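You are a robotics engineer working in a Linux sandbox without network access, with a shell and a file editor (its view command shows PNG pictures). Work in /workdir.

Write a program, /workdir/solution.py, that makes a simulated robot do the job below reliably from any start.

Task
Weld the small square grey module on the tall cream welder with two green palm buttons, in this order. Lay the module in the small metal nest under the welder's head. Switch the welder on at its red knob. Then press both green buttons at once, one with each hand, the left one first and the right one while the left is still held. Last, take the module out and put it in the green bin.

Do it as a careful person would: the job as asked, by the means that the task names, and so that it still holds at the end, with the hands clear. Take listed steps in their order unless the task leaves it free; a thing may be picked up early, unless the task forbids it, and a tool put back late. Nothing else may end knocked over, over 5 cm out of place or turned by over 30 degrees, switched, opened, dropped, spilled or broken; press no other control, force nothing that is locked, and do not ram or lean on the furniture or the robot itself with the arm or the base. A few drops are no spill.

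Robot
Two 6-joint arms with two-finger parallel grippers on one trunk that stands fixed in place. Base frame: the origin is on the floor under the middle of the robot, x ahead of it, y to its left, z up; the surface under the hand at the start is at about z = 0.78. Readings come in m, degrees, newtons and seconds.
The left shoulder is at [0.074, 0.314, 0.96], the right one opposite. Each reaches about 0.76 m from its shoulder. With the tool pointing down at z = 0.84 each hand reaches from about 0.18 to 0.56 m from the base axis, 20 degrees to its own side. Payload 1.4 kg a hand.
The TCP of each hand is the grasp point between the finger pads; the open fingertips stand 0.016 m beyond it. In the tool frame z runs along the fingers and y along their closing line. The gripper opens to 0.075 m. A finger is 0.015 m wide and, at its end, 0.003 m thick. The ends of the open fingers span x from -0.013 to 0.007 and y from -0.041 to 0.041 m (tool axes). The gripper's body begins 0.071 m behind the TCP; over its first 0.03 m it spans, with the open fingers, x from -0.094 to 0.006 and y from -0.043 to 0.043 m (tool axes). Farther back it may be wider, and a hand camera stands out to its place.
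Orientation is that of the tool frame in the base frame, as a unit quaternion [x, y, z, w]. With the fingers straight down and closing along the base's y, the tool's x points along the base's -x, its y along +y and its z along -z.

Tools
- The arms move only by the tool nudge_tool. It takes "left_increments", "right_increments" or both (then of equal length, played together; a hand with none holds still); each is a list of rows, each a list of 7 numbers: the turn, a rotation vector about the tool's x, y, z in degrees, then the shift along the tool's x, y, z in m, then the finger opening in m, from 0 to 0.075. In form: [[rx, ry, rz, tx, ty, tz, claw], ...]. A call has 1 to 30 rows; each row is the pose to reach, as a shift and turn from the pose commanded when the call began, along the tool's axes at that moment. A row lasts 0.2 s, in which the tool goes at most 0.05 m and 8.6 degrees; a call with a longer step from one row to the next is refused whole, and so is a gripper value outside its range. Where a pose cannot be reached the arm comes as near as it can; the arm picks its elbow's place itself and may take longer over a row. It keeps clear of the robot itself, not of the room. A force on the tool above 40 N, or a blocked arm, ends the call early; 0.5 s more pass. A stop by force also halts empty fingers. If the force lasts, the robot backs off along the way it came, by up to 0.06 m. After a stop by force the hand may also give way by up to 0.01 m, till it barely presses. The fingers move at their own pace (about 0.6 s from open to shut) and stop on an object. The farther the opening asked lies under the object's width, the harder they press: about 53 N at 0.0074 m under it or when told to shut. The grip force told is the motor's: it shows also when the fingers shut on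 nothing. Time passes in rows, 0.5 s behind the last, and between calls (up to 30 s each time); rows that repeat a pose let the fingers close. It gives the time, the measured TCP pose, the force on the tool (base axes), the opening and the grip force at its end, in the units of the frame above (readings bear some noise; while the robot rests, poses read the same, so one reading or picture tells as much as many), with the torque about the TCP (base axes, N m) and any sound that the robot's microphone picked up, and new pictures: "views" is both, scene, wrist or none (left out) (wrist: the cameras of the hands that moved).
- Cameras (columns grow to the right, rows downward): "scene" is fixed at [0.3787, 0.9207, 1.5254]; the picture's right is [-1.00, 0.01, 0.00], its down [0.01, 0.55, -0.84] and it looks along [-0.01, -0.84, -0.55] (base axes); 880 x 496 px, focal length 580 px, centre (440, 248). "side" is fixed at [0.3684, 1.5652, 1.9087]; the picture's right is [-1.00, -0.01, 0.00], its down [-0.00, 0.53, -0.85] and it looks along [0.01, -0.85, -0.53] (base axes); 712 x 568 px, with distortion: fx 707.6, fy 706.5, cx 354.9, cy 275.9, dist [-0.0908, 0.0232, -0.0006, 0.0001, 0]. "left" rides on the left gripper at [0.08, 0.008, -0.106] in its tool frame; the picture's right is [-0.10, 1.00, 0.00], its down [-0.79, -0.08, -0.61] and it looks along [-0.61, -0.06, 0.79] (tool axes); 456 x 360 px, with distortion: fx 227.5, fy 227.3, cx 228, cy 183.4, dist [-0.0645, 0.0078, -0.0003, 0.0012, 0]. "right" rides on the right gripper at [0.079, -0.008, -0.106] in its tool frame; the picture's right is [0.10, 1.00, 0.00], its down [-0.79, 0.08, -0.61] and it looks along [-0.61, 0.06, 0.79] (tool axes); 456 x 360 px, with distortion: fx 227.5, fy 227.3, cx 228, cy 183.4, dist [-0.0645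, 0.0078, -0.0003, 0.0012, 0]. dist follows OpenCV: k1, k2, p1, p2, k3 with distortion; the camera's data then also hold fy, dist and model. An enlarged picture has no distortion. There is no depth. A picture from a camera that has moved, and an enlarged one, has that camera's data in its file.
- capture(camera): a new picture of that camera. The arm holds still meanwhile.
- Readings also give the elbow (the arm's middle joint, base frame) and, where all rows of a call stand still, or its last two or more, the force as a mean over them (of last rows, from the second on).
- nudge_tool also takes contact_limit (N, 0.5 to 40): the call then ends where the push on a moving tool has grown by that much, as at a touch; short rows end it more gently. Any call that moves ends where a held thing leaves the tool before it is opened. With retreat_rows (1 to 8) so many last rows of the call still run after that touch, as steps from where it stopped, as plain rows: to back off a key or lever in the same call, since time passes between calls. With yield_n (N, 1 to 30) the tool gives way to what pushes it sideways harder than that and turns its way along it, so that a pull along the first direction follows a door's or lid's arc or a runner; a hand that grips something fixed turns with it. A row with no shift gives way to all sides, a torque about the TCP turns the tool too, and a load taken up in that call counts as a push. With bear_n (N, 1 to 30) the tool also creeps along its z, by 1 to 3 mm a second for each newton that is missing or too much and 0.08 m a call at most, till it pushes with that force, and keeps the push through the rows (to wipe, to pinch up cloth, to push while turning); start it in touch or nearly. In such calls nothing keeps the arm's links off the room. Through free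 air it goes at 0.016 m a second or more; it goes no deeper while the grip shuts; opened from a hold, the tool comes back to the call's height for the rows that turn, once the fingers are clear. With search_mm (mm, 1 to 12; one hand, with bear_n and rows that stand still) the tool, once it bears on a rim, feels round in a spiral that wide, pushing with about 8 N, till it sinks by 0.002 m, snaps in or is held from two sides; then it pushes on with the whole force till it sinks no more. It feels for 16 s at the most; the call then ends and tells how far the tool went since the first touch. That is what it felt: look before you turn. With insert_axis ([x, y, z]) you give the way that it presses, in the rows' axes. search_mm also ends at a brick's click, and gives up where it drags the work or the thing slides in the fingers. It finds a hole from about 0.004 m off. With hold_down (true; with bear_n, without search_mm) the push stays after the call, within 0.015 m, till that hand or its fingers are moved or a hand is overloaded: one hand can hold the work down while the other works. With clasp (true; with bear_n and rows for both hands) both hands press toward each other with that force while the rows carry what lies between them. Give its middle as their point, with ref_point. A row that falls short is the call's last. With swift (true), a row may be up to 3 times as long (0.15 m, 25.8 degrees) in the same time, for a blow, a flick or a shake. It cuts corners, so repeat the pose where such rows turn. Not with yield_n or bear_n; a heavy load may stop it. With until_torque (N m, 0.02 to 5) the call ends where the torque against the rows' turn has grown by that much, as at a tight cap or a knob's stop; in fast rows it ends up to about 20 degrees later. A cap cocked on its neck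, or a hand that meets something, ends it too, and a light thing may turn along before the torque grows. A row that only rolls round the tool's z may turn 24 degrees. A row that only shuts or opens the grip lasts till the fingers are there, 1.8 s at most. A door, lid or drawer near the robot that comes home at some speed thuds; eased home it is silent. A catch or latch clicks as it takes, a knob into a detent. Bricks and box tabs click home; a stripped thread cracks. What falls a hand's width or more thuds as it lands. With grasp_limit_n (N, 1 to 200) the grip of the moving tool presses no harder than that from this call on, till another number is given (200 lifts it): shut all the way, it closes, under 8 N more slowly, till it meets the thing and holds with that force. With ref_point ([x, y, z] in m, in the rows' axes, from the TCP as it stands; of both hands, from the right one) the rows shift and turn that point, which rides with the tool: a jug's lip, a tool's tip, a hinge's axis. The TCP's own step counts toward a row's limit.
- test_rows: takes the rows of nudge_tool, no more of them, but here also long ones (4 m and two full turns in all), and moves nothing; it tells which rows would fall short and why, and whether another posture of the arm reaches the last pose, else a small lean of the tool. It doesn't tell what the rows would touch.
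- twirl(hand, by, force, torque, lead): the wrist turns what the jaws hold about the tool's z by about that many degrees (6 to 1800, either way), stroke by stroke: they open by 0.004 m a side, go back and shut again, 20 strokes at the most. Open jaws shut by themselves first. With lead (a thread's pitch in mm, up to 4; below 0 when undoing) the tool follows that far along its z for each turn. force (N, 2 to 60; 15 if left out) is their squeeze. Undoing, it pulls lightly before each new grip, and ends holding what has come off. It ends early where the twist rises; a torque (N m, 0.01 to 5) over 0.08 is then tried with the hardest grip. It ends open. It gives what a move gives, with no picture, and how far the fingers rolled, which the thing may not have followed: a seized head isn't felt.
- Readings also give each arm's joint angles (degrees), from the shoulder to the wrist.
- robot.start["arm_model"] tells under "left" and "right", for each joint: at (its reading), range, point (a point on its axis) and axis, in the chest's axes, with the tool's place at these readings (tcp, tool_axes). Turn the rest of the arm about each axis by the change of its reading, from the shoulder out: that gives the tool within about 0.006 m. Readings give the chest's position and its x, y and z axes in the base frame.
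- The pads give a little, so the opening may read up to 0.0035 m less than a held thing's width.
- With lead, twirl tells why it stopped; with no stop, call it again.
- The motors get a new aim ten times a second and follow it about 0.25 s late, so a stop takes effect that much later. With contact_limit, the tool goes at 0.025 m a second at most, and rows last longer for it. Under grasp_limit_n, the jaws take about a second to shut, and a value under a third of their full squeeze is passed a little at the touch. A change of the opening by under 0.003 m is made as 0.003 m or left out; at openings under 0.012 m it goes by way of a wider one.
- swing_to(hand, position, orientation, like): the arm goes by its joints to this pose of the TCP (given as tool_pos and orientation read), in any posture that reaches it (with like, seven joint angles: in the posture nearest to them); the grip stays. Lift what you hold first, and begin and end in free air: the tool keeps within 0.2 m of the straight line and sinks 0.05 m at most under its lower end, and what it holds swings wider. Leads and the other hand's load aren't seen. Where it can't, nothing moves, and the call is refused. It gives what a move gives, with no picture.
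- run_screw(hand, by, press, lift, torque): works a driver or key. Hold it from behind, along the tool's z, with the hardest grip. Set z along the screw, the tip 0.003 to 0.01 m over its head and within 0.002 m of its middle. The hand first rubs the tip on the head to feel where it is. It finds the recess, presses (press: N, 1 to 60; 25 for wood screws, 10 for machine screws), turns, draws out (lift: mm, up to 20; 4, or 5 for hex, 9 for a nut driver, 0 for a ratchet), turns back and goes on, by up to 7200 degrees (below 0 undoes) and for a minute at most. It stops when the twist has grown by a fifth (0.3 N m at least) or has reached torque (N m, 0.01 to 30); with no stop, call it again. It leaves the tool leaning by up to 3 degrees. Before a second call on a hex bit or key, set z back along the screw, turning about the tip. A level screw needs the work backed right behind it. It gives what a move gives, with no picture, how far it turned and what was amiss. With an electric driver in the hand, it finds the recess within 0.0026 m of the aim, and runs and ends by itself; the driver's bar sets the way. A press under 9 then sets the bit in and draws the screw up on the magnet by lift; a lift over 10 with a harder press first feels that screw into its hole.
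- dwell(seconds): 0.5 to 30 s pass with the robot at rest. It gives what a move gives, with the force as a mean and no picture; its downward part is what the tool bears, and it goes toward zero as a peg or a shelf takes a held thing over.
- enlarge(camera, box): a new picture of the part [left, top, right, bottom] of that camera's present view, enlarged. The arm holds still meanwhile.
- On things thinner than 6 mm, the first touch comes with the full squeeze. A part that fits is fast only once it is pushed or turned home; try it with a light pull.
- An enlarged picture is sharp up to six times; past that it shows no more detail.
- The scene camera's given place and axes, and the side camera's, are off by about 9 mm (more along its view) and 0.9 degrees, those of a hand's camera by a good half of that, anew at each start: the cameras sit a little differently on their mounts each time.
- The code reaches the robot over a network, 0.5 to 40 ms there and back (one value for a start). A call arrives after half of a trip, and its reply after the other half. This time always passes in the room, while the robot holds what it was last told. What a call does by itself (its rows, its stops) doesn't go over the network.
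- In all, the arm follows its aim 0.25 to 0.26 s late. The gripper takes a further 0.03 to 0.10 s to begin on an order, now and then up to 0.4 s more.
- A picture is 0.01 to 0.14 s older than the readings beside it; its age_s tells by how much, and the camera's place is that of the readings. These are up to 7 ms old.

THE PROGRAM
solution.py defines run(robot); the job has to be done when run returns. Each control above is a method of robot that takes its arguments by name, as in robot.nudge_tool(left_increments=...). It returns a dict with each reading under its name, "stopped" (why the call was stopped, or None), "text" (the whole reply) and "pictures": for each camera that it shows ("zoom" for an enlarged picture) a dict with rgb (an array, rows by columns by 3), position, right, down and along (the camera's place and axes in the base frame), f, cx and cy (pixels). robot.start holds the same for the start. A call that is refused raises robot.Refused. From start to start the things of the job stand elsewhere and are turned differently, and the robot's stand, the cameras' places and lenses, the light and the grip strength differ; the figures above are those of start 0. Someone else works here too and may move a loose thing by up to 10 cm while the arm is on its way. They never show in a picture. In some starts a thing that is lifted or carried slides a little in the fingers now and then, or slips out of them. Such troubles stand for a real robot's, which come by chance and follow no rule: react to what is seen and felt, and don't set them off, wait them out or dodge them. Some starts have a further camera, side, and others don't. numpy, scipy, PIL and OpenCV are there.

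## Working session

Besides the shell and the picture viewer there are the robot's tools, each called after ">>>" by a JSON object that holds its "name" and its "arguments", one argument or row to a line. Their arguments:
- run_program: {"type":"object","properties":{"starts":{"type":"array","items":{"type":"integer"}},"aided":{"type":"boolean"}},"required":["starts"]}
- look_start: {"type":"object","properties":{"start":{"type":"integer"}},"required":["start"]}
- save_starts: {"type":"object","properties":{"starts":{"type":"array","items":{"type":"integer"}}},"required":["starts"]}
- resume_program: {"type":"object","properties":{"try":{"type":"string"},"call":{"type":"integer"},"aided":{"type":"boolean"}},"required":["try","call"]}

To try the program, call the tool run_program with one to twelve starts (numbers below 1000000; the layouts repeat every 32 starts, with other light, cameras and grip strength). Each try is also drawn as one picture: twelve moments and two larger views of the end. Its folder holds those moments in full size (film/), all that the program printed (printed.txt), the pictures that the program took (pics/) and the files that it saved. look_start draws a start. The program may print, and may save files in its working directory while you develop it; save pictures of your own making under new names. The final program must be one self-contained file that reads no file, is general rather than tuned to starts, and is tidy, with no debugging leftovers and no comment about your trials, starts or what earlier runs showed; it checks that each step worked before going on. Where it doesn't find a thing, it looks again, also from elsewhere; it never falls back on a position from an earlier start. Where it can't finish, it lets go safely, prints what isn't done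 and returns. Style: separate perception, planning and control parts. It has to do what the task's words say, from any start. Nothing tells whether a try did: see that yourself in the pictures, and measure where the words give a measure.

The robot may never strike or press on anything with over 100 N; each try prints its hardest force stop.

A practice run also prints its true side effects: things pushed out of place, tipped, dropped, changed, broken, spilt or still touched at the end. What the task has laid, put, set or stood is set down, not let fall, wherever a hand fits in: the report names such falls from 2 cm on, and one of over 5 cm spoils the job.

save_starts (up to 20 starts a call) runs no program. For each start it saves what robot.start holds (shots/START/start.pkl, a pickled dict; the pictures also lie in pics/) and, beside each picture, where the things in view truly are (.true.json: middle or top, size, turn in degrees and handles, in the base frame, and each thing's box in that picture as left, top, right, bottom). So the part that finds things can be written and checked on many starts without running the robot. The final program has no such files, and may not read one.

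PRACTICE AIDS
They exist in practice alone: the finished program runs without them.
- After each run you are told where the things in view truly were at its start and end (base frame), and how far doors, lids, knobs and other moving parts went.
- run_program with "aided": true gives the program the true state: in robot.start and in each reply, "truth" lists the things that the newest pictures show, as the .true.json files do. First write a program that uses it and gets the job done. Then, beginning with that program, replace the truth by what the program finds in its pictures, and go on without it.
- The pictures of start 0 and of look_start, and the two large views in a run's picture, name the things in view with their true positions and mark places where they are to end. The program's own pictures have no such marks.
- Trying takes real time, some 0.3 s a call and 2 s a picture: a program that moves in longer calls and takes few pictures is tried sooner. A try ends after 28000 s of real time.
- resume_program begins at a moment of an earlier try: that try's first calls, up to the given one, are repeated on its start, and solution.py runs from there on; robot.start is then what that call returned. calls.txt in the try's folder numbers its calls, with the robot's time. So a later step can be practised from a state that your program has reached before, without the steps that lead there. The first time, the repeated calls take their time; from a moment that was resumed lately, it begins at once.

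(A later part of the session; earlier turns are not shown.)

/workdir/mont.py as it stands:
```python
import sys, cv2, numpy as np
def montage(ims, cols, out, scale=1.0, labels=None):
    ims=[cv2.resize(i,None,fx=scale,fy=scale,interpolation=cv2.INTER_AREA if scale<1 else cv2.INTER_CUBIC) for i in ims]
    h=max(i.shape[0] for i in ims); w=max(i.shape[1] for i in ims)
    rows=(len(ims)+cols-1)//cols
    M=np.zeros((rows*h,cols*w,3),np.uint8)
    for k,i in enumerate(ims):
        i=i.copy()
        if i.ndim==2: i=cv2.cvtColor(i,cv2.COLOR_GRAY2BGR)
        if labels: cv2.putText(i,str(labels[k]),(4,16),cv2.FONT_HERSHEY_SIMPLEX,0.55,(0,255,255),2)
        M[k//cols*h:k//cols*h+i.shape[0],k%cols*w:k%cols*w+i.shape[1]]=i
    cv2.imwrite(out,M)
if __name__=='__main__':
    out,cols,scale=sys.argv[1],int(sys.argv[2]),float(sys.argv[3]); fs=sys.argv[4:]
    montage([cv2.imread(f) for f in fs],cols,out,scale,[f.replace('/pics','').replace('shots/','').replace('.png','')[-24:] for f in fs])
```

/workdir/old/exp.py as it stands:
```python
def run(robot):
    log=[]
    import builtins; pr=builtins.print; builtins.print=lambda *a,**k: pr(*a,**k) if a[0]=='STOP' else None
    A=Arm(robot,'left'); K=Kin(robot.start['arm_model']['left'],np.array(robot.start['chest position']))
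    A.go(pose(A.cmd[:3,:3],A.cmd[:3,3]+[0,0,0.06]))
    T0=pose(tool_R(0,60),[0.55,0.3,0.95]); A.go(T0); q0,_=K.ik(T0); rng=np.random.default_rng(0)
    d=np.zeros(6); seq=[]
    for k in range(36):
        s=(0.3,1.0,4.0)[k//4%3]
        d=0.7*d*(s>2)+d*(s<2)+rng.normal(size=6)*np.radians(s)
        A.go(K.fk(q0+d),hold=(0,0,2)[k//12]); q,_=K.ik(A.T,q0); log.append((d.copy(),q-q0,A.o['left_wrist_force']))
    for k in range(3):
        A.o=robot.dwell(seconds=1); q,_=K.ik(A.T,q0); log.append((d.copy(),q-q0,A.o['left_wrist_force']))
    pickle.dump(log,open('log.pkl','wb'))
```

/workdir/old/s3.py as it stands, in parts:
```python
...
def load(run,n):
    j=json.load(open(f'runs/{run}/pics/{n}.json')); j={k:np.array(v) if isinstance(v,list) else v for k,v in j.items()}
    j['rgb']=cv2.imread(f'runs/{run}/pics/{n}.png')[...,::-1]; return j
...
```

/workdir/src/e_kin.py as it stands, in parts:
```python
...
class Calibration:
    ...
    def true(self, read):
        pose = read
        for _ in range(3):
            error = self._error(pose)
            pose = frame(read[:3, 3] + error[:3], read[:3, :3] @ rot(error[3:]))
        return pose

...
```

```bash
cd /workdir && cat src/c_fit.py src/d_find.py
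```

```text
# ---------------------------------------------------------------- perception: outlines in pictures

FAINT_EDGE, CLEAR_EDGE = 0.02, 0.12
EDGE_NOISE = 2.0


class View:
    """One picture and the model of its camera."""

    def __init__(self, picture):
        self.rgb = np.asarray(picture["rgb"])
        self.size = np.array(self.rgb.shape[1::-1])
        axes = np.array([picture["right"], picture["down"], picture["along"]], float).T
        self.pose = frame(picture["position"], Rotation.from_matrix(axes).as_matrix())
        self.focal = np.array([picture["f"], picture.get("fy", picture["f"])], float)
        self.centre = np.array([picture["cx"], picture["cy"]], float) - 0.5
        self.dist = np.array(picture.get("dist", [0.0] * 5), float)
        self._maps = {}

    def project(self, points):
        """Pixels of points in the camera's frame; points far outside the view land outside the picture."""
        depth = np.maximum(points[..., 2], 1e-3)
        x, y = points[..., 0] / depth, points[..., 1] / depth
        k1, k2, p1, p2, k3 = self.dist
        r2 = np.minimum(x * x + y * y, 3.0)
        gain = 1 + r2 * (k1 + r2 * (k2 + r2 * k3))
        xc, yc = np.clip(x, -2, 2), np.clip(y, -2, 2)
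        u = x * gain + 2 * p1 * xc * yc + p2 * (r2 + 2 * xc * xc)
        v = y * gain + p1 * (r2 + 2 * yc * yc) + 2 * p2 * xc * yc
        return np.stack([u, v], -1) * self.focal + self.centre

    def holds(self, pixels, margin=1.0):
        return np.all((pixels >= margin) & (pixels <= self.size - 1 - margin), axis=-1)

    def channel(self, weights, blur):
        """A weighted sum of the log colours, whose steps depend on neither brightness nor colour cast."""
        key = (weights, blur)
        if key not in self._maps:
            smooth = cv2.GaussianBlur(self.rgb.astype(np.float32), (0, 0), blur)
            self._maps[key] = np.log(smooth + 14.0) @ np.float32(weights)
        return self._maps[key]

    def sample(self, weights, blur, pixels):
        return map_coordinates(self.channel(weights, blur), [pixels[..., 1], pixels[..., 0]], order=1, mode="nearest")


@dataclass
class Outline:
    """Points on a model's visible contours, with what to expect there in one view."""
    view: View
    points: np.ndarray
    normals: np.ndarray
    parts: list
    owner: np.ndarray

    def profiles(self, pixels, offsets, blur):
        """How strongly the picture steps, the way each part's edge should, along each normal."""
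        along = pixels[:, None] + offsets[None, :, None] * self.normals[:, None]
        half = 0.7 * blur * self.normals[:, None]
        steps = np.zeros(along.shape[:2])
        for index, part in enumerate(self.parts):
            rows = self.owner == index
            if rows.any():
                inner = self.view.sample(part.colour, blur, (along - half)[rows])
                step = inner - self.view.sample(part.colour, blur, (along + half)[rows])
                steps[rows] = step if part.signed else np.abs(step)
        return steps


def hidden_by(eye, points, solids):
    """Which points cannot be seen from eye; each solid is given by the planes that bound it."""
    rays = points - eye
    hidden = np.zeros(len(points), bool)
    end = 1 - 0.0015 / np.linalg.norm(rays, axis=1)
    for planes in solids:
        slope, gap = rays @ planes[:, :3].T, -(planes[:, :3] @ eye + planes[:, 3])
        cut = gap / np.where(np.abs(slope) < 1e-12, 1e-12, slope)
        enter = np.where(slope < 0, cut, 0).max(axis=1)
        hidden |= enter < np.minimum(np.where(slope >= 0, cut, np.inf).min(axis=1), end)
    return hidden


def outline_of(parts, view, pose, blockers=(), spacing=3.0):
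    """The contours of parts at pose (model to camera). blockers are solids in the camera's frame."""
    eye = inverse(pose)[:3, 3]
    points, normals, owner = [np.zeros((0, 3))], [np.zeros((0, 2))], [np.zeros(0, int)]
    for index, part in enumerate(parts):
        corners = apply(pose, part.corners)
        if part.colour is None or corners[:, 2].min() < 0.01:
            continue
        ring = ConvexHull(corners[:, :2] / corners[:, 2:], qhull_options="QJ").vertices
        ring = np.r_[ring, ring[0]]
        length = np.r_[0, np.cumsum(np.linalg.norm(np.diff(view.project(corners[ring]), axis=0), axis=1))]
        count = int(np.clip(length[-1] / spacing, 8, part.most))
        marks = np.interp((np.arange(count) + 0.5) * length[-1] / count, length, np.arange(len(ring)))
        edge = np.minimum(marks.astype(int), len(ring) - 2)
        start, way = part.corners[ring[edge]], np.diff(part.corners[ring], axis=0)[edge]
        spots = start + (marks - edge)[:, None] * way
        pixels = view.project(apply(pose, spots))
        tangent = view.project(apply(pose, spots + 0.01 * way)) - pixels
        outward = tangent[:, ::-1] * [1, -1] / (np.linalg.norm(tangent, axis=1, keepdims=True) + 1e-12)
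        others = [other.planes for other in parts if other is not part and other.planes is not None]
        keep = view.holds(pixels) & ~hidden_by(eye, spots, others)
        keep &= ~hidden_by(np.zeros(3), apply(pose, spots), blockers)
        if part.only is not None:
            keep &= part.only(spots)
        if part.facing:
            downward = view.project(apply(pose, spots - [0, 0, 0.01])) - pixels
            keep &= part.facing * np.sum(downward * outward, axis=1) > 0.15 * np.linalg.norm(downward, axis=1)
        points.append(spots[keep])
        normals.append(outward[keep])
        owner.append(np.full(keep.sum(), index))
    return Outline(view, np.vstack(points), np.vstack(normals), parts, np.concatenate(owner))


def nearest_edges(outline, pose, reach, blur):
    """For each outline point the pixel of the best edge within reach, and a weight from 0 to 1."""
    pixels = outline.view.project(apply(pose, outline.points))
    pitch = max(0.25, reach / 12)
    offsets = np.arange(-reach, reach + pitch / 2, pitch)
    steps = outline.profiles(pixels, offsets, blur)
    peak = np.zeros_like(steps)
    peak[:, 1:-1] = steps[:, 1:-1] * ((steps[:, 1:-1] >= steps[:, :-2]) & (steps[:, 1:-1] >= steps[:, 2:]))
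    best = np.clip(np.argmax(peak * np.exp(-0.7 * (offsets / reach) ** 2), axis=1), 1, len(offsets) - 2)
    rows = np.arange(len(best))
    before, here, after = (steps[rows, best + k] for k in (-1, 0, 1))
    fine = np.clip(0.5 * (before - after) / np.minimum(before - 2 * here + after, -1e-9), -0.5, 0.5)
    weight = np.clip((peak[rows, best] - FAINT_EDGE) / (CLEAR_EDGE - FAINT_EDGE), 0, 1)
    return pixels + (offsets[best] + fine * pitch)[:, None] * outline.normals, weight


def slide_onto(parts, view, pose, blockers, angle):
    """Turn the camera by up to angle degrees, roll it and change its distance till the outline matches best."""
    outline = outline_of(parts, view, pose, blockers, spacing=5.0)
    if len(outline.points) < 10:
        return pose
    seen = apply(pose, outline.points)
    middle = seen.mean(axis=0)
    ahead = middle / np.linalg.norm(middle)
    across = np.cross([0, 1, 0], ahead)
    across /= np.linalg.norm(across)
    blur = float(np.round(max(1.5, view.focal[0] * np.radians(angle) / 20), 1))
    pitch = blur / view.focal[0]
    grid = np.arange(-np.radians(angle), np.radians(angle) + pitch / 2, pitch)
    turns = np.array([a * across + b * np.cross(ahead, across) for a in grid for b in grid])
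    matrices = Rotation.from_rotvec(turns).as_matrix()
    prior = 1 - 0.15 * np.sum(turns ** 2, axis=1) / np.radians(angle) ** 2
    slopes = {}
    for part in parts:
        if part.colour is not None and part.colour not in slopes:
            slopes[part.colour] = np.stack(np.gradient(view.channel(part.colour, blur))[::-1], -1) * -1.4 * blur
    best = (-np.inf, pose)
    for scale, roll in itertools.product((1.0, 0.93, 1.07), (0.0, -angle / 2.5, angle / 2.5)):
        change = frame((scale - 1) * middle, rot(ahead * np.radians(roll)))
        pixels = np.rint(view.project(apply(change, seen) @ matrices.transpose(0, 2, 1))).astype(int)
        inside = view.holds(pixels)
        pixels[~inside] = 0
        score = np.zeros(len(turns))
        for index, part in enumerate(parts):
            rows = outline.owner == index
            if rows.any():
                step = np.sum(slopes[part.colour][pixels[:, rows, 1], pixels[:, rows, 0]] * outline.normals[rows], -1)
                step = np.clip(step, -0.05, 0.25) if part.signed else 0.5 * np.minimum(np.abs(step), 0.25)
                score += np.sum(step * inside[:, rows], axis=1)
        winner = np.argmax(score * prior)
        if (score * prior)[winner] > best[0]:
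            best = ((score * prior)[winner], frame(rotation=matrices[winner]) @ change @ pose)
    return best[1]


@dataclass
class Fit:
    pose: np.ndarray
    support: float
    count: int


def fit_outline(parts, views, pose, prior, blockers=(), reaches=(6, 4, 2.5, 1.5, 1.5)):
    """Move pose (model to camera) till the outline lies on the edges in views, all taken from one place.

    prior(pose) gives the deviations from what is known beforehand, in standard deviations.
    reaches are the search distances of the rounds, in quarters of a degree.
    """
    support, count = 0.0, 0
    for reach in reaches:
        matches = []
        for view in views:
            outline = outline_of(parts, view, pose, blockers)
            span = max(1.5, reach * view.focal[0] * np.radians(0.25))
            blur = 0.8 if span < 3 else 1.2 if span < 10 else 2.0
            matches.append((outline, *nearest_edges(outline, pose, span, blur), span))
        weight = np.concatenate([match[2] for match in matches])
        spans = np.concatenate([np.full(len(match[2]), match[3]) for match in matches])
        if weight.sum() < 8:
            return Fit(pose, 0.0, 0)

        def misses(trial):
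            gaps = [np.sum((outline.view.project(apply(trial, outline.points)) - edges) * outline.normals, axis=1)
                    for outline, edges, _, _ in matches]
            return np.r_[np.concatenate(gaps) / EDGE_NOISE, prior(trial)]

        for _ in range(4):
            miss = misses(pose)
            slope = np.array([misses(pose @ twist(1e-5 * unit)) - miss for unit in np.eye(6)]).T / 1e-5
            gaps = miss[:len(weight)] * EDGE_NOISE
            trust = np.r_[weight / (1 + (3 * gaps / spans) ** 2), np.ones(len(miss) - len(weight))]
            pose = pose @ twist(-np.linalg.solve(slope.T @ (slope * trust[:, None]), slope.T @ (trust * miss)))
        count = len(weight)
        support = np.mean((weight > 0.15) & (np.abs(gaps) < np.maximum(0.9, 0.4 * spans)))
    return Fit(pose, float(support), count)


# ---------------------------------------------------------------- perception: finding the things

WORKSPACE = ((0.4, 0.9), (-0.45, 0.45))
TABLE_PATCH = ((-0.26, 0.22), (-0.75, 0.62))
CELL = 0.002


@dataclass
class Sight:
    """What a camera saw from one place: a picture and maybe an enlarged part of it."""
    views: list
    camera: np.ndarray
    blockers: tuple = ()

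    def in_camera(self, pose):
        return inverse(self.camera) @ pose

    def without(self, solids, pose, margin):
        """The same sight, leaving out whatever these solids at pose cover."""
        return Sight(self.views, self.camera, self.blockers + blockers_of(solids, self.in_camera(pose), margin))


def grid(xs, ys, z, pitch):
    x, y = np.meshgrid(np.arange(*xs, pitch), np.arange(*ys, pitch), indexing="ij")
    return np.stack([x, y, np.full_like(x, z)], -1)


def peaks(score, count, spacing):
    """The places of the highest local maxima."""
    tops = np.argwhere((score == maximum_filter(score, spacing)) & (score > 0))
    chosen = []
    for top in sorted(tops, key=lambda top: -score[tuple(top)]):
        if len(chosen) < count and all(np.abs(top - other).max() > spacing / 2 for other in chosen):
            chosen.append(top)
    return [tuple(top) for top in chosen]


def blockers_of(solids, to_camera, margin):
    """Solids as they hide things from a camera, grown by margin."""
    return tuple(planes_of(apply(to_camera, corners)) - [0, 0, 0, margin] for corners in solids)


def held_to(guess, sigmas, pivot=np.eye(4)):
    """A prior that keeps a pose near guess, measuring the difference in the model's frame pivot."""
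    back = inverse(guess @ pivot)
    return lambda pose: untwist(back @ pose @ pivot) / sigmas


def fit_near(parts, sight, guess, sigmas, pivot=np.eye(4), search=0.0):
    """Fit parts, believed at guess in the base frame, to a sight; search is the doubt in degrees of view."""
    start = sight.in_camera(guess)
    prior, blockers = held_to(start, sigmas, pivot), sight.blockers
    pose = slide_onto(parts, sight.views[0], start, blockers, search) if search else start
    rough = fit_outline(parts, sight.views[:1], pose, prior, blockers, reaches=(6, 4, 2.5))
    fit = fit_outline(parts, sight.views, rough.pose, prior, blockers, reaches=(2.5, 1.5, 1.2))
    return Fit(sight.camera @ fit.pose, fit.support, fit.count)


def spot_welder(sights, doubts):
    """Likely places of the nest, best first, from the two green buttons and the red knob."""
    nests = grid(*WORKSPACE, TABLE_Z + NEST_HEIGHT, 0.005)
    marks = [(BUTTONS["left"] - [0, 0, 0.007], GREEN), (BUTTONS["right"] - [0, 0, 0.007], GREEN),
             (KNOB + [0.013, 0, 0], RED)]
    score = np.zeros(nests.shape[:2])
    for sight, doubt in zip(sights, doubts):
        view, to_camera = sight.views[0], inverse(sight.camera)
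        radius = 0.017 * view.focal[0] / np.linalg.norm(nests.mean(axis=(0, 1)) - sight.camera[:3, 3])
        blobs = {colour: np.clip(view.channel(colour, 0.4 * radius) - view.channel(colour, 1.6 * radius) - 0.03, 0, 0.25)
                 for colour in (GREEN, RED)}
        pixels = [view.project(apply(to_camera, nests + place)) for place, _ in marks]
        reach = np.radians(doubt) * view.focal[0]
        shifts = np.linspace(-reach, reach, 2 * int(reach / (0.7 * radius) + 1) + 1)
        best = np.zeros_like(score)
        for shift in itertools.product(shifts, shifts):
            seen = sum(map_coordinates(blobs[colour], (spots + shift).T[::-1], order=0).T
                       for spots, (_, colour) in zip(pixels, marks))
            best = np.maximum(best, seen * (1 - 0.1 * np.dot(shift, shift) / reach ** 2))
        score += best ** 2
    return [upright(nests[top], 0) for top in peaks(cv2.GaussianBlur(score, (0, 0), 1.5), 3, 17)]


class TopView:
    """A sight laid onto a level plane, on a grid in the welder's frame."""

    def __init__(self, sight, welder, height):
        self.view, self.welder = sight.views[0], welder
        self.cells = grid(*TABLE_PATCH, height - NEST_HEIGHT, CELL)
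        points = apply(sight.in_camera(welder), self.cells)
        self.pixels = self.view.project(points)
        self.seen = self.view.holds(self.pixels)
        grown = [planes - [0, 0, 0, 0.002] for planes in sight.blockers]
        self.seen[self.seen] = ~hidden_by(np.zeros(3), points[self.seen], grown)
        self.worktop = self.seen & (np.abs(self.cells[..., 0] + 0.07) < 0.09)

    def shade(self, colour):
        """A colour mix in each cell, less what is usual on the table."""
        values = self.view.sample(colour, 0.8, self.pixels)
        return np.where(self.seen, values - np.median(values[self.worktop]), 0).astype(np.float32)

    def place(self, cell, height):
        return apply(self.welder, [*self.cells[cell][:2], height - NEST_HEIGHT])


def spot_module(sight, welder, height):
    """Likely places of a module that lies at this height over the table: a white label with grey all round."""
    top = TopView(sight, welder, height + MODULE_TOP)
    bright, grey = top.shade(BRIGHT), top.shade(GREY)
    angles = np.radians(np.arange(0, 360, 45))
    ring = np.rint(0.0195 / CELL * np.c_[np.cos(angles), np.sin(angles)]).astype(int)
    rim_bright, rim_grey = (np.array([np.roll(cv2.blur(shade, (3, 3)), step, (0, 1)) for step in ring])
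                            for shade in (bright, grey))
    score = np.minimum(cv2.blur(bright, (7, 7)) - np.sort(rim_bright, axis=0)[-2], 2 * np.sort(rim_grey, axis=0)[1])
    return [top.place(cell, height) for cell in peaks(score - 0.15, 3, 25)]


def spot_bin(sight, welder):
    """Likely places of the bin: large patches of a deeper green than the table's."""
    top = TopView(sight, welder, 0.6 * BIN_TOP)
    green = (top.shade(DEEP_GREEN) > 0.08) & (top.shade(GREEN) > 0.05)
    score = cv2.GaussianBlur(green.astype(np.float32), (0, 0), 0.05 / CELL)
    return [top.place(cell, 0) for cell in peaks(score - 0.4, 2, 60)]


def fit_lying(parts, sight, guesses, search=0.0):
    """The best fit of a thing that stands on a level surface, starting from each of the guesses."""
    sigmas = np.array([0.02, 0.02, 0.004, 0.02, 0.02, 0.3])
    fits = [fit_near(parts, sight, guess, sigmas, search=search) for guess in guesses]
    return max(fits, key=lambda fit: fit.support * min(fit.count, 60))


def map_table(sight, welder):
    """The table's front edge as an x of the welder's frame, which cells were seen, and which of them aren't bare."""
    top = TopView(sight, welder, 0.5 * CLUTTER_TOP)
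    tint = np.hypot(cv2.blur(top.shade(GREY), (3, 3)), cv2.blur(top.shade(DEEP_GREEN), (3, 3)))
    odd = (tint > 0.17) & top.seen
    bare = (top.seen & ~odd).sum(axis=1) > 0.5 * np.maximum(top.seen.sum(axis=1), 40)
    front = int(np.argmax(np.convolve(bare, np.ones(8), "valid") == 8))
    edge = top.cells[front, 0, 0] if front > 3 and odd[front - 3].sum() > 20 else None
    return edge, top.seen, cv2.morphologyEx(odd.astype(np.uint8), cv2.MORPH_OPEN, np.ones((3, 3))) > 0
```

```bash
cd /workdir && cat src/e_kin.py src/f_plan.py
```

```text
# ---------------------------------------------------------------- planning: what the arms can reach

LIMIT_MARGIN = np.radians(4)
ELBOW, STRAIGHT_ELBOW, LEAST_ELBOW = 2, np.radians(15), np.radians(28)


class Kinematics:
    """An arm's joints, from the robot's own model of them. The methods take stacks of poses or of angles."""

    def __init__(self, model, chest):
        self.used = [index for index, axis in enumerate(model["axis"]) if np.any(axis)]
        self.rest = np.radians(model["at"])[self.used]
        self.low, self.high = np.radians(model["range"])[self.used].T
        self.low[ELBOW] = STRAIGHT_ELBOW
        self.points = apply(chest, np.array(model["point"])[self.used])
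        axes = np.array(model["axis"])[self.used] @ chest[:3, :3].T
        self.axes = axes / np.linalg.norm(axes, axis=1, keepdims=True)
        self.tool = chest @ frame(model["tcp"], Rotation.from_matrix(np.transpose(model["tool_axes"])).as_matrix())

    def forward(self, joints):
        """The tool's positions, rotations and Jacobians, and the places of the joints."""
        turn, shift, axes, origins = np.tile(np.eye(3), (len(joints), 1, 1)), np.zeros((len(joints), 3)), [], []
        for point, axis, angle in zip(self.points, self.axes, (joints - self.rest).T):
            axes.append(turn @ axis)
            origins.append(turn @ point + shift)
            turn = turn @ Rotation.from_rotvec(np.outer(angle, axis)).as_matrix()
            shift = origins[-1] - turn @ point
        position = turn @ self.tool[:3, 3] + shift
        columns = [np.c_[np.cross(axis, position - origin), axis] for axis, origin in zip(axes, origins)]
        return position, turn @ self.tool[:3, :3], np.stack(columns, -1), np.stack(origins, 1)

    def solve(self, poses):
        """The joint angles that come nearest to the poses, and by how much they miss."""
        poses = np.asarray(poses)
        joints = np.tile(self.rest, (len(poses), 1))
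        scale = np.repeat([1.0, 0.2], 3)
        for _ in range(30):
            position, rotation, jacobian, _ = self.forward(joints)
            miss = np.c_[poses[:, :3, 3] - position, rotvec(poses[:, :3, :3] @ rotation.transpose(0, 2, 1))] * scale
            if np.abs(miss).max() < 1e-5:
                break
            slope = jacobian.transpose(0, 2, 1) * scale
            step = np.linalg.solve(slope @ slope.transpose(0, 2, 1) + 5e-5 * np.eye(6), slope @ miss[..., None])[..., 0]
            step /= np.maximum(1, np.abs(step).max(axis=1, keepdims=True) / 0.35)
            joints = np.clip(joints + step, self.low, self.high)
        return joints, np.linalg.norm(miss, axis=1)

    def posture(self, poses):
        """The angle that the tightest joint has to spare (-1 out of reach), and balls that cover wrist and forearm."""
        joints, miss = self.solve(poses)
        spare = np.minimum(joints - self.low, self.high - joints).min(axis=1) - LIMIT_MARGIN
        slack = np.where(miss < 0.001, np.minimum(spare, joints[:, ELBOW] - LEAST_ELBOW), -1.0)
        elbow, *wrist = self.forward(joints)[3][:, ELBOW:].transpose(1, 0, 2)
        return slack, np.stack([*wrist, *(wrist[0] + part * (elbow - wrist[0]) for part in (0.25, 0.5, 0.75))], 1)


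class Calibration:
    """How a hand's true pose differs from its reading: a shift in the base frame and a turn in the tool's.

    The difference changes with the posture, so it is blended from the nearest places where it was seen.
    """

    def __init__(self):
        self.samples = []

    @staticmethod
    def _distance(first, second):
        return np.linalg.norm(first[:3, 3] - second[:3, 3]) + 0.1 * np.linalg.norm(first[:3, :3] - second[:3, :3])

    def add(self, read, true):
        self.samples = [sample for sample in self.samples if self._distance(sample[0], true) > 0.06]
        self.samples.append((true, np.r_[true[:3, 3] - read[:3, 3], rotvec(read[:3, :3].T @ true[:3, :3])]))

    def _error(self, pose):
        if not self.samples:
            return np.zeros(6)
        weights = [(self._distance(place, pose) + 0.02) ** -4 for place, _ in self.samples]
        return np.average([error for _, error in self.samples], axis=0, weights=weights)

    def doubt(self, pose):
        """The standard deviations of the true pose, in metres and radians."""
        if not self.samples:
            return np.repeat([0.02, np.radians(4)], 3)
        far = min(1.0, min(self._distance(place, pose) for place, _ in self.samples) / 0.25)
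        return np.repeat([0.002 + 0.002 * far, np.radians(0.5 + 0.7 * far)], 3)

    def true(self, read):
        pose = read
        for _ in range(3):
            error = self._error(pose)
            pose = frame(read[:3, 3] + error[:3], read[:3, :3] @ rot(error[3:]))
        return pose

    def read(self, true):
        error = self._error(true)
        return frame(true[:3, 3] - error[:3], true[:3, :3] @ rot(-error[3:]))


# ---------------------------------------------------------------- planning: room, routes and grips

ARM_RADIUS = 0.05
AMPLE_ROOM, LEAST_ROOM = 0.02, 0.003
AMPLE_SLACK = np.radians(12)
RELEASE_OPENING = 0.064
TIP_GAP = 0.0045
NEST_TILTS, NEST_SETBACK = (63.0,), 0.023
FREE_TILTS = (25.0, 31.0, 36.0, 40.0, 44.0, 50.0)
STAGE_X = -0.133
REGRASP_COST = 0.3
BOTH_HANDS = ("left", "right")


def skin(solids, spacing=0.01):
    """Points that cover the surfaces of convex solids."""
    points = []
    for corners in solids:
        for triangle in corners[ConvexHull(corners).simplices]:
            count = int(np.ptp(triangle, axis=0).max() / (0.6 * spacing)) + 1
            mixes = [(a, b, count - a - b) for a in range(count + 1) for b in range(count + 1 - a)]
            points.append(np.array(mixes) @ triangle / count)
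    points = np.vstack(points)
    return np.vstack([*solids, points[np.unique(np.rint(points / spacing), axis=0, return_index=True)[1]]])


@functools.cache
def hand_skin(width):
    return skin([*gripper_solids(width), *camera_solids()])


def box_distance(points, pose, boxes, resting):
    """How far points are from boxes at pose. Resting points may come down onto a box as near as they like."""
    local = apply(inverse(pose), points).astype(np.float32)
    nearest = np.full(points.shape[:-1], np.inf, np.float32)
    for low, high in np.sort(np.float32(boxes), axis=2).transpose(0, 2, 1):
        gaps = np.maximum(np.maximum(low - local, local - high), 0)
        squares = np.einsum("...i,...i->...", gaps, gaps)
        nearest = np.minimum(nearest, np.where(resting & (local[..., 2] > high[2] - 0.001), np.inf, squares))
    return np.sqrt(nearest)


class Scene:
    """What is known about the workplace."""

    def __init__(self, hands, welder):
        self.hands, self.welder = hands, welder
        self.module = self.bin = self.edge = None
        self.clutter = np.zeros(grid(*TABLE_PATCH, 0, CELL).shape[:2], bool)

    def local(self, pose):
        return inverse(self.welder) @ pose

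    def table_box(self):
        front = TABLE_PATCH[0][0] if self.edge is None else self.edge
        return (front, 1.0), (-2.0, 2.0), (-0.2, -NEST_HEIGHT)

    def clutter_distance(self, points):
        """Clutter is only judged by colour, so it is shunned but never rules a move out."""
        local = apply(inverse(self.welder), points)
        cells = (local[..., :2] - [TABLE_PATCH[0][0], TABLE_PATCH[1][0]]) / CELL
        flat = cv2.distanceTransform((~self.clutter).astype(np.uint8), cv2.DIST_L2, 3) * CELL
        beside = map_coordinates(flat, np.moveaxis(cells, -1, 0), order=0, mode="nearest")
        return np.maximum(np.hypot(beside, np.maximum(local[..., 2] + NEST_HEIGHT - CLUTTER_TOP, 0)), LEAST_ROOM)

    def room(self, hand, poses, width, grip=None, working=False):
        """For each pose of a hand its distance from all else, and the slack of its joints.

        grip is that of a carried module. A working hand may have its fingertips at a surface or round the module.
        """
        poses = np.asarray(poses)
        slack, balls = hand.arm.posture([hand.calibration.read(pose) for pose in poses])
        distance, reached = np.zeros(len(poses)), slack > -1
        shape = hand_skin(round(width, 3))
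        if grip is not None:
            shape = np.vstack([shape, apply(inverse(grip), skin([module_solid()]))])
        points = np.concatenate([shape @ poses[:, :3, :3].transpose(0, 2, 1) + poses[:, None, :3, 3], balls], 1)[reached]
        resting = np.r_[shape[:, 2] > -0.025, np.zeros(balls.shape[1], bool)] & working
        radii = np.r_[np.zeros(len(shape)), np.full(balls.shape[1], ARM_RADIUS)]
        things = [(self.welder, [*welder_boxes(), self.table_box()]), (self.bin, bin_boxes())]
        things += [(other.pose, HAND_BOXES) for other in self.hands.values() if other is not hand and not working]
        if not working and grip is None:
            things.append((self.module, [((-MODULE_HALF, MODULE_HALF),) * 2 + ((0, MODULE_TOP),)]))
        gaps = [box_distance(points, pose, boxes, resting) for pose, boxes in things if pose is not None]
        distance[reached] = (np.minimum(np.min(gaps, axis=0), self.clutter_distance(points)) - radii).min(axis=1)
        return distance, slack

    def cost(self, hand, ways, width, grip=None, working=True):
        """Rates ways, each a few poses that a hand passes: 0 with room and reach to spare, inf if impossible."""
        distance, slack = (values.reshape(len(ways), -1).min(axis=1)
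                           for values in self.room(hand, np.concatenate(ways), width, grip, working))
        cost = 4 * np.maximum(1 - distance / AMPLE_ROOM, 0) ** 2 + np.maximum(1 - slack / AMPLE_SLACK, 0) ** 2
        return np.where((distance >= LEAST_ROOM) & (slack >= 0), cost, np.inf)

    def easiest(self, hand, poses, costs=0.0):
        """The best of some poses in free air, or None."""
        costs = costs + self.cost(hand, [[pose] for pose in poses], hand.opening, working=False)
        return poses[np.argmin(costs)] if np.isfinite(costs.min()) else None

    def route(self, hand, goal):
        """Corners of a free way to goal, as low and as direct as there is room for."""
        ends = [self.local(hand.pose), self.local(goal)]
        width = hand.opening if hand.grip is None else 2 * MODULE_HALF
        enough = min(AMPLE_ROOM, *self.room(hand, [hand.pose, goal], width, hand.grip)[0]) - 0.002
        fronts = (np.inf, STAGE_X - 0.01) if hand.grip is not None else (np.inf, -0.16, -0.26)
        routes = [[goal]]
        for rise, front in itertools.product((0, 0.02, 0.05, 0.09, 0.15), fronts):
            height = max(end[2, 3] for end in ends) + rise
            over = [frame([min(end[0, 3], front), end[1, 3], height], end[:3, :3]) for end in ends]
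            routes.append([self.welder @ over[0], self.welder @ over[1], goal])
        best = (0.0, None)
        for corners in routes:
            distance, slack = self.room(hand, in_steps([hand.pose, *corners], 0.015, 6.0), width, hand.grip)
            if slack.min() > -1 and distance.min() >= enough:
                return corners
            if slack.min() > -1 and distance.min() > best[0]:
                best = (distance.min(), corners)
        return best[1]

    def heading(self, hand, place):
        """The yaw in which a hand's arm points at a place."""
        way = place - hand.arm.points[0]
        return np.degrees(np.arctan2(way[1], way[0]))

    def viewpoint(self, hand, place, distance, yaw=None):
        """A pose from which a hand's camera has a place in the clear, ahead of the fingertips."""
        yaw = self.heading(hand, place) if yaw is None else yaw
        choices = list(itertools.product((1.0, 1.5, 2.2), (30, 42), (0, -20, 20, -40, 40)))
        poses = [tool_frame(place, yaw + turn, tilt) @ frame((0, 0, -distance * far)) for far, tilt, turn in choices]
        return self.easiest(hand, poses, np.array(choices) ** [1, 1, 2] @ [0.3, 0.005, 0.0001])

    def approach(self, spot, grip):
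        """The poses by which a hand comes down to the module at spot, the last one being the grip."""
        pose = spot @ grip
        if self.level(spot) > BASE_HEIGHT / 2:
            lifted = shifted(pose, [0, 0, 0.016])
            return [shifted(lifted, -0.085 * spot[:3, 0]), lifted, pose]
        height = BIN_TOP + 0.018 if self.in_bin(spot) else 0.036
        return [shifted(pose, [0, 0, height * part]) for part in (1, 0)]

    def level(self, spot):
        return self.local(spot)[2, 3] + NEST_HEIGHT

    def in_bin(self, spot):
        if self.bin is None:
            return False
        inside = (inverse(self.bin) @ spot)[:3, 3]
        return bool(np.all(np.abs(inside[:2]) < BIN_FLOOR) and inside[2] < BIN_TOP / 2)

    def in_nest(self, spot, tolerance):
        local = self.local(spot)
        return bool(np.all(np.abs(local[:3, 3]) < (tolerance, tolerance, 0.01)) and abs(wrap(yaw_of(local), 90)) < 6)


def grip_at(tilt, setback=None):
    """The tool's pose in the module's frame, with the fingertips just clear of what the module lies on."""
    lean = np.radians(tilt)
    setback = 0.008 * np.sin(lean) if setback is None else setback
    return tool_frame([-setback, 0, 0.016 * np.cos(lean) + 0.006 * np.sin(lean) + TIP_GAP], 0, tilt)


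NEST_GRIPS = [grip_at(tilt, NEST_SETBACK) for tilt in NEST_TILTS]
FREE_GRIPS = [grip_at(tilt) for tilt in FREE_TILTS]


def quarter_turns(spot):
    """The module's frame as seen from each side that faces the robot more or less."""
    turns = [spot @ upright((0, 0, 0), 90 * quarter) for quarter in range(4)]
    return [turn for turn in turns if abs(yaw_of(turn)) < 80]


def bin_spots(scene):
    """Places for the module on the bin's floor."""
    places = itertools.product(np.arange(-0.045, 0.046, 0.009), (0, -0.012, 0.012, -0.024, 0.024), (BIN_FLOOR_Z,))
    yaws = wrap(yaw_of(scene.bin) + np.arange(0, 180, 15), 180)
    return [upright(apply(scene.bin, place), yaw) for place in places for yaw in yaws if abs(yaw) < 50]


def stage_spots(scene):
    """Places on the table in front of the welder where the module can be set down to change grip or hand."""
    return [scene.welder @ upright((STAGE_X, y, -NEST_HEIGHT), yaw)
            for y in np.arange(-0.24, 0.25, 0.04) for yaw in (0, -15, 15)]


@dataclass
class Transfer:
    """One pick and place of the module; source and target are its frames as the hand sees them."""
    hand: object
    grip: np.ndarray
    source: np.ndarray
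    target: np.ndarray
    cost: float


def taking_costs(scene, hand, grip, spots):
    return scene.cost(hand, [scene.approach(spot, grip) for spot in spots], WIDE_OPEN)


def putting_costs(scene, hand, grip, spots):
    return scene.cost(hand, [scene.approach(spot, grip) for spot in spots], RELEASE_OPENING, grip)


def carrying_costs(spot, others):
    return np.array([REGRASP_COST + 2 * gap_between(spot, other)[0] for other in others])


def best_transfer(scene, hand, grip, targets, costs):
    """The cheapest transfer with this hand and grip, given what it costs to end at each of the targets."""
    sources = quarter_turns(scene.module)
    taking = taking_costs(scene, hand, grip, sources)
    costs = costs + carrying_costs(scene.module, targets) + tilt_cost(grip)
    return Transfer(hand, grip, sources[np.argmin(taking)], targets[np.argmin(costs)], taking.min() + costs.min())


def tilt_cost(grip):
    """Upright grips are preferred: they see the module better and keep the camera off the table."""
    return 0.7 * (1 + grip[2, 2])


def plan_transfer(scene, targets, grips):
    """The next transfer that takes the module to one of the targets, straight or by way of the table."""
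    stages, transfers = stage_spots(scene), []
    onward = np.full(len(stages), np.inf)
    for hand, grip in itertools.product(scene.hands.values(), grips):
        putting = putting_costs(scene, hand, grip, targets)
        if np.isfinite(putting.min()):
            transfers.append(best_transfer(scene, hand, grip, targets, putting))
            rest = carrying_costs(targets[np.argmin(putting)], stages) + putting.min() + tilt_cost(grip)
            onward = np.minimum(onward, taking_costs(scene, hand, grip, stages) + rest)
    on_welder = scene.level(scene.module) > BASE_HEIGHT / 2
    for hand, grip in itertools.product(scene.hands.values(), NEST_GRIPS if on_welder else FREE_GRIPS):
        transfers.append(best_transfer(scene, hand, grip, stages, putting_costs(scene, hand, grip, stages) + onward))
    best = min(transfers, key=lambda transfer: transfer.cost)
    return best if np.isfinite(best.cost) else None
```

```bash
cd /workdir && cat src/g_hand.py exp.py dev.py t3.py
```

```text
# ---------------------------------------------------------------- control: one hand

JOINT_LAG = np.radians([0.2, 0.65, 0.45, 0.45, 0.27, 0.32])
JOINT_AT_GOAL = np.radians(0.1)
ROW_METRES, ROW_DEGREES, MOST_ROWS = 0.045, 8.0, 30
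FAST, SLOW = (0.03, 6.0), (0.01, 3.0)


class Trouble(Exception):
    """A step that didn't work out; the text says how."""


class Hand:
    """One arm with its gripper and camera. All poses given and returned are true ones, not readings."""

    def __init__(self, robot, side):
        self.robot, self.side = robot, side
        start = robot.start
        chest = frame(start["chest position"], np.transpose(start["chest axes"]))
        self.arm = Kinematics(start["arm_model"][side], chest)
        self.calibration = Calibration()
        self.note(start)
        self.aim, self.opening = self.read, WIDE_OPEN
        self.mount = inverse(self.read) @ View(start["pictures"][side]).pose
        self.lag = JOINT_LAG.copy()
        self.grip = None

    def note(self, reply):
        self.read = frame(reply[f"{self.side}_tool_pos"],
                          Rotation.from_quat(reply[f"{self.side}_orientation"]).as_matrix())
        self.width = reply[f"{self.side}_grip_width"]
        self.force = np.array(reply[f"{self.side}_wrist_force"])

    @property
    def pose(self):
        return self.calibration.true(self.read)

    def look(self, points=None):
        """A picture from the hand's camera, with the given points enlarged if there are any."""
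        self.note(self.robot.dwell(seconds=0.5))
        views, camera = [View(self.robot.capture(camera=self.side)["pictures"][self.side])], self.pose @ self.mount
        if points is not None:
            pixels = views[0].project(apply(inverse(camera), points))
            corners = np.clip([pixels.min(axis=0) - 10, pixels.max(axis=0) + 10], 0, views[0].size - 1).astype(int)
            if np.all(corners[1] - corners[0] > 20):
                reply = self.robot.enlarge(camera=self.side, box=corners.ravel().tolist())
                views.append(View(reply["pictures"]["zoom"]))
        return Sight(views, camera, blockers_of(gripper_solids(self.width), inverse(self.mount), 0.0015))

    def aims_for(self, poses, keep_lead=False):
        """Commands that lead each joint by as much as its friction holds it back."""
        reads = [self.calibration.read(pose) for pose in poses]
        joints, _ = self.arm.solve([self.aim, self.read, *reads])
        lead, passed, aims = joints[0] - joints[1], joints[1], []
        for read, angles, jacobian in zip(reads, joints[2:], self.arm.forward(joints[2:])[2]):
            way = np.sign(angles - passed)
            moves = np.abs(angles - passed) > JOINT_AT_GOAL
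            wanted = np.maximum(0.85 * self.lag, way * lead) if keep_lead else self.lag
            lead = np.clip(np.where(moves, way * wanted, lead), -3 * self.lag, 3 * self.lag)
            passed = np.where(moves, angles, passed)
            ahead = jacobian @ lead
            aims.append(frame(read[:3, 3] + ahead[:3], rot(ahead[3:]) @ read[:3, :3]))
        return aims

    def learn_lag(self, before):
        """After a free move from the reading before, see how far the joints that moved stay behind."""
        (aim, now, earlier), miss = self.arm.solve([self.aim, self.read, before])
        behind = np.sign(now - earlier) * (aim - now)
        telling = (np.abs(now - earlier) > np.radians(2)) & (behind > 0) & (behind < 2 * JOINT_LAG) & (miss.max() < 0.001)
        self.lag = np.where(telling, 0.75 * self.lag + 0.25 * behind, self.lag)

    def rows(self, aims):
        steps = [untwist(inverse(self.aim) @ aim) for aim in aims]
        return [[*np.degrees(step[3:]).tolist(), *step[:3].tolist(), self.opening] for step in steps]

    def follow(self, reply, aims):
        """Keep track of the command; after a stop it lies on the rows' line, as far along as the tool got."""
        self.note(reply)
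        if reply["stopped"]:
            line = [self.aim, *in_steps([self.aim, *aims], 0.001, 1.0)]
            self.aim = min(line, key=lambda aim: np.dot(gap_between(aim, self.read), (1, 0.0005)))
        else:
            self.aim = aims[-1]

    def play(self, aims, **options):
        """Send the aims; returns why the robot stopped early, or None."""
        aims = in_steps([self.aim, *aims], ROW_METRES, ROW_DEGREES)
        for first in range(0, len(aims), MOST_ROWS):
            batch = aims[first:first + MOST_ROWS]
            reply = self.robot.nudge_tool(**{f"{self.side}_increments": self.rows(batch)}, **options)
            self.follow(reply, batch)
            if reply["stopped"]:
                return reply["stopped"]
        return None

    def move(self, corners, pace=FAST):
        """Go through free air along straight lines."""
        path = in_steps([self.pose, *corners], *pace)
        stopped = self.play(self.aims_for(path))
        if stopped:
            raise Trouble(f"the {self.side} hand was stopped on its way ({stopped})")
        if len(path) > 2:
            self.learn_lag(self.calibration.read(path[-3]))

    def settle(self, pose, metres=0.002, degrees=0.8):
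        """Correct the command till the readings say that the hand is at pose."""
        for _ in range(4):
            if np.all(np.less(gap_between(self.pose, pose), (metres, degrees))):
                break
            self.play(in_steps([self.aim, *self.aims_for([pose], keep_lead=True)], 0.004, 1.0))

    def feel(self, pose, newtons=7.0):
        """Go slowly towards pose till something is touched; tells whether that happened."""
        return self.play(self.aims_for(in_steps([self.pose, pose], 0.004, 2.0)), contact_limit=newtons) is not None

    def set_opening(self, opening, **options):
        self.opening = float(opening)
        self.play([self.aim] * 3, **options)

def calibrate_camera(hand):
    parts = finger_parts(hand.width)
    sight = hand.look(apply(hand.pose, box((-0.03, 0.015), (-0.06, 0.06), (0.0, 0.016))))
    sight = Sight(sight.views, sight.camera)
    fit = fit_near(parts, sight, hand.pose, np.repeat([0.006, 0.008], 3), pivot=hand.mount, search=5)
    old=hand.mount
    hand.mount = inverse(fit.pose) @ sight.camera
    print('mount',hand.side,round(fit.support,2),(hand.mount[:3,3]-old[:3,3])*1e3)
    return sight,fit

def register(hand, welder, search, zoom=True):
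    sight = hand.look(apply(welder, box((-0.07, 0.04), (-0.135, 0.135), (-0.01, 0.01))) if zoom else None)
    fit = fit_near(welder_parts(), sight, welder, hand.calibration.doubt(hand.pose), inverse(welder) @ hand.pose, search)
    return sight,fit

def run(robot):
    import pickle
    np.set_printoptions(precision=1, suppress=True, linewidth=200)
    T={t['name']:t for t in robot.start['truth']} if isinstance(robot.start['truth'],list) else robot.start['truth']
    S=[Sight([View(p)],View(p).pose) for k,p in robot.start['pictures'].items() if k in('scene','side')]
    W=spot_welder(S,[1.5]*len(S))[0]; log=[]; first=True
    def rec(tag,H,s,fit=None):
        for v in s.views: v._maps={}
        log.append((tag,H.side,[v.__dict__ for v in s.views],s.camera,s.blockers,fit and (fit.pose,fit.support),W.copy(),H.pose,H.read))
    for side,y in (('left',1),('right',-1)):
        H=Hand(robot,side)
        H.move([shifted(H.pose,[-.03,0,.08]),W@tool_frame([-.22,.3*y,.13],0,10)])
        rec('finger',H,*calibrate_camera(H))
        H.move([W@tool_frame([-.25,.2*y,.2],-10*y,25),W@tool_frame([-.2,.1*y,.2],-20*y,38)])
        s,f=register(H,W,12 if first else 8,False); rec('welder',H,s,f)
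        if first: W=upright([*f.pose[:2,3],.825],0); print('W err',(W[:3,3]-T['ultrasonic welder nest']['top'])*1e3,yaw_of(f.pose)); first=False
        H.calibration.add(H.read,W@inverse(f.pose)@H.pose); a=f.support
        H.move([W@tool_frame([-.2,.1*y,.2],-20*y,38)])
        s,f=register(H,W,2); rec('welder',H,s,f); H.calibration.add(H.read,W@inverse(f.pose)@H.pose)
        print(side,round(a,2),round(f.support,2),untwist(inverse(W)@f.pose)*[1e3,1e3,1e3,57,57,57],H.calibration.samples[-1][1]*[1e3,1e3,1e3,57,57,57])
        H.move([W@tool_frame([-.25,.22 if y>0 else -.32,.22],0,15)])
        rec('table',H,H.look())
        H.move([tool_frame([.33,.36*y,1.0],0,15)])
    pickle.dump((T,log),open('log.pkl','wb'))
import json, pickle, glob, os, sys, time
for _f in sorted(glob.glob('/workdir/src/*.py')): exec(compile(open(_f).read(),_f,'exec'))
from mont import montage
np.set_printoptions(precision=4, suppress=True, linewidth=200)
def truth(s):
    T={}
    for f in glob.glob(f'/workdir/shots/{s}/pics/*.true.json'):
        j=json.load(open(f))
        L=j if isinstance(j,list) else j.get('things',j)
        if isinstance(L,dict): T.update(L)
        else: T.update({t['name']:t for t in L})
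    return T
def draw(parts,view,pose,blockers=(),s=1,flip=False,gamma=1.0,im=None,col=(255,0,255)):
    if im is None:
        im=cv2.resize((255*(view.rgb[...,::-1]/255.)**gamma).astype(np.uint8),None,fx=s,fy=s,interpolation=cv2.INTER_CUBIC)
    o=outline_of(parts,view,pose,blockers)
    for p in view.project(apply(pose,o.points)):
        cv2.circle(im,tuple(np.round(((p+0.5)*s-0.5)*16).astype(int)),10,col,-1,cv2.LINE_AA,4)
    return im[::-1,::-1].copy() if flip else im
def mkview(d):
    v=View.__new__(View); v.__dict__.update(d); return v
def survey(pattern='runs/01[23]_start*/log.pkl'):
    for f in sorted(glob.glob(pattern)):
        T,log=pickle.load(open(f,'rb'))
        for tag,side,views,cam,bl,fit,W,pose,read in log:
            yield f.split('/')[1],T,tag,side,Sight([mkview(d) for d in views],cam,bl),fit,W
from dev import *
class R: pass
def scene_of(s):
    st=pickle.load(open(f'shots/{s}/start.pkl','rb')); T=truth(s); r=R(); r.start=st
    H={k:Hand(r,k) for k in BOTH_HANDS}
    sc=Scene(H,upright(T['ultrasonic welder nest']['top'],0)); sc.edge=-0.204
    f=lambda k: upright([*T[k]['centre'][:2],.78],T[k]['yaw'])
    sc.module=f('switch module'); sc.bin=f('parts bin')
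    c=apply(sc.welder,grid(*TABLE_PATCH,0,CELL)); sc.clutter=np.linalg.norm(c[...,:2]-T['insulating tape']['centre'][:2],axis=-1)<.036
    return sc
def show(sc,t):
    if t is None: return 'NONE'
    L=sc.local(t.target); tilt=np.degrees(np.arccos(-t.grip[2,2]))
    return f'{t.hand.side[0]}{tilt:.0f} y{yaw_of(t.source):.0f}->({L[0,3]:.2f},{L[1,3]:.2f},{yaw_of(L):.0f}) c{t.cost:.1f} d{1e3*sc.room(t.hand,sc.approach(t.source,t.grip),.075,None,True)[0].min():.0f}/{1e3*sc.room(t.hand,sc.approach(t.target,t.grip),RELEASE_OPENING,t.grip,True)[0].min():.0f}'
if __name__=='__main__':
  for s in map(int,sys.argv[1:]):
    sc=scene_of(s); out=[]; t0=time.time()
    for targets,grips,done in (([sc.welder],NEST_GRIPS,lambda: sc.in_nest(sc.module,.004)),(bin_spots(sc),FREE_GRIPS,lambda: sc.in_bin(sc.module))):
        for k in range(4):
            t=plan_transfer(sc,targets,grips); out.append(show(sc,t))
            if t is None: sc.module=sc.welder; break
            sc.module=t.target
            if done(): break
    print(s,' | '.join(out),round(time.time()-t0),flush=True)
```

View /workdir/start0/pics/000_scene.png

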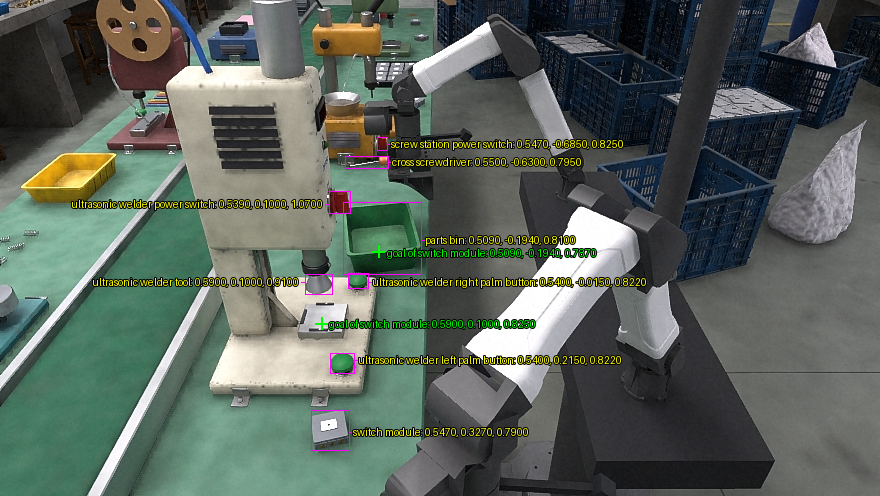

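```bash
cd /workdir && ls runs runs/013_start* | head -80; cat mont.py; python3 - <<'E'
import json
j=json.load(open('shots/0/pics/000_scene.true.json')) if True else None
print(json.dumps(j)[:3000])
E
```

```text
runs:
003_start1
003_start6
003_start9
004_start1
005_start1
006_start3
007_start15
007_start2
007_start24
007_start29
008_start10
008_start2
009_start24
009_start6
010_start6
011_start0
011_start10
011_start17
011_start23
011_start3
011_start8
012_start0
013_start10
013_start17
013_start23
013_start29
013_start3
013_start8

runs/013_start10:
calls.txt
film
film.png
log.pkl
pics
printed.txt
solution.py

runs/013_start17:
calls.txt
film
film.png
log.pkl
pics
printed.txt
solution.py

runs/013_start23:
calls.txt
film
film.png
log.pkl
pics
printed.txt
solution.py

runs/013_start29:
calls.txt
film
film.png
log.pkl
pics
printed.txt
solution.py

runs/013_start3:
calls.txt
film
film.png
log.pkl
pics
printed.txt
solution.py

runs/013_start8:
calls.txt
film
film.png
log.pkl
import sys, cv2, numpy as np
def montage(ims, cols, out, scale=1.0, labels=None):
    ims=[cv2.resize(i,None,fx=scale,fy=scale,interpolation=cv2.INTER_AREA if scale<1 else cv2.INTER_CUBIC) for i in ims]
    h=max(i.shape[0] for i in ims); w=max(i.shape[1] for i in ims)
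    rows=(len(ims)+cols-1)//cols
    M=np.zeros((rows*h,cols*w,3),np.uint8)
    for k,i in enumerate(ims):
        i=i.copy()
        if i.ndim==2: i=cv2.cvtColor(i,cv2.COLOR_GRAY2BGR)
        if labels: cv2.putText(i,str(labels[k]),(4,16),cv2.FONT_HERSHEY_SIMPLEX,0.55,(0,255,255),2)
        M[k//cols*h:k//cols*h+i.shape[0],k%cols*w:k%cols*w+i.shape[1]]=i
    cv2.imwrite(out,M)
if __name__=='__main__':
    out,cols,scale=sys.argv[1],int(sys.argv[2]),float(sys.argv[3]); fs=sys.argv[4:]
    montage([cv2.imread(f) for f in fs],cols,out,scale,[f.replace('/pics','').replace('shots/','').replace('.png','')[-24:] for f in fs])
{"time_s": 0.0, "things": [{"name": "switch module", "centre": [0.547, 0.327, 0.79], "size": [0.052, 0.052, 0.02], "yaw": -165.0, "tilt": 0, "foot_top_z": [0.78, 0.8], "box": [311, 410, 349, 450]}, {"name": "ultrasonic welder nest", "top": [0.59, 0.1, 0.825], "size": [0.058, 0.058], "yaw": -90.0}, {"name": "ultrasonic welder power switch", "centre": [0.539, 0.1, 1.07], "handles": [[0.532, 0.1, 1.07]], "moves": "turns", "axis": [1.0, 0.0, 0.0], "pivot": [0.552, 0.1, 1.07], "now": -0.0, "shut_open": [0.0, 90.0], "box": [329, 191, 350, 213]}, {"name": "ultrasonic welder left palm button", "centre": [0.54, 0.215, 0.822], "handles": [[0.54, 0.215, 0.834]], "moves": "slides", "axis": [0.0, 0.0, -1.0], "now": -0.0, "shut_open": [0.0, 0.004], "box": [330, 353, 354, 373]}, {"name": "ultrasonic welder right palm button", "centre": [0.54, -0.015, 0.822], "handles": [[0.54, -0.015, 0.834]], "moves": "slides", "axis": [0.0, 0.0, -1.0], "now": -0.0, "shut_open": [0.0, 0.004], "box": [348, 273, 368, 288]}, {"name": "parts bin", "centre": [0.509, -0.194, 0.81], "size": [0.2, 0.15, 0.06], "yaw": 100.0, "tilt": 0, "foot_top_z": [0.78, 0.84], "box": [343, 202, 421, 274]}, {"name":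 "insulating tape", "centre": [0.49, 0.506, 0.789], "size": [0.062, 0.062, 0.019], "yaw": 0.0, "tilt": 0, "foot_top_z": [0.78, 0.799]}, {"name": "cross screwdriver", "centre": [0.55, -0.63, 0.795], "size": [0.204, 0.034, 0.031], "yaw": 15.0, "tilt": 0, "foot_top_z": [0.78, 0.811], "handles": [[0.495, -0.645, 0.795]], "box": [345, 156, 388, 168]}, {"name": "screw station power switch", "centre": [0.547, -0.685, 0.825], "handles": [[0.54, -0.685, 0.825]], "moves": "turns", "axis": [1.0, 0.0, 0.0], "pivot": [0.56, -0.685, 0.825], "now": -0.0, "shut_open": [0.0, 90.0], "box": [377, 137, 387, 150]}, {"name": "ultrasonic welder tool", "centre": [0.59, 0.1, 0.91], "moves": "slides", "axis": [0.0, 0.0, 1.0], "now": -0.0, "shut_open": [0.0, 0.012], "box": [305, 274, 332, 294]}]}
```

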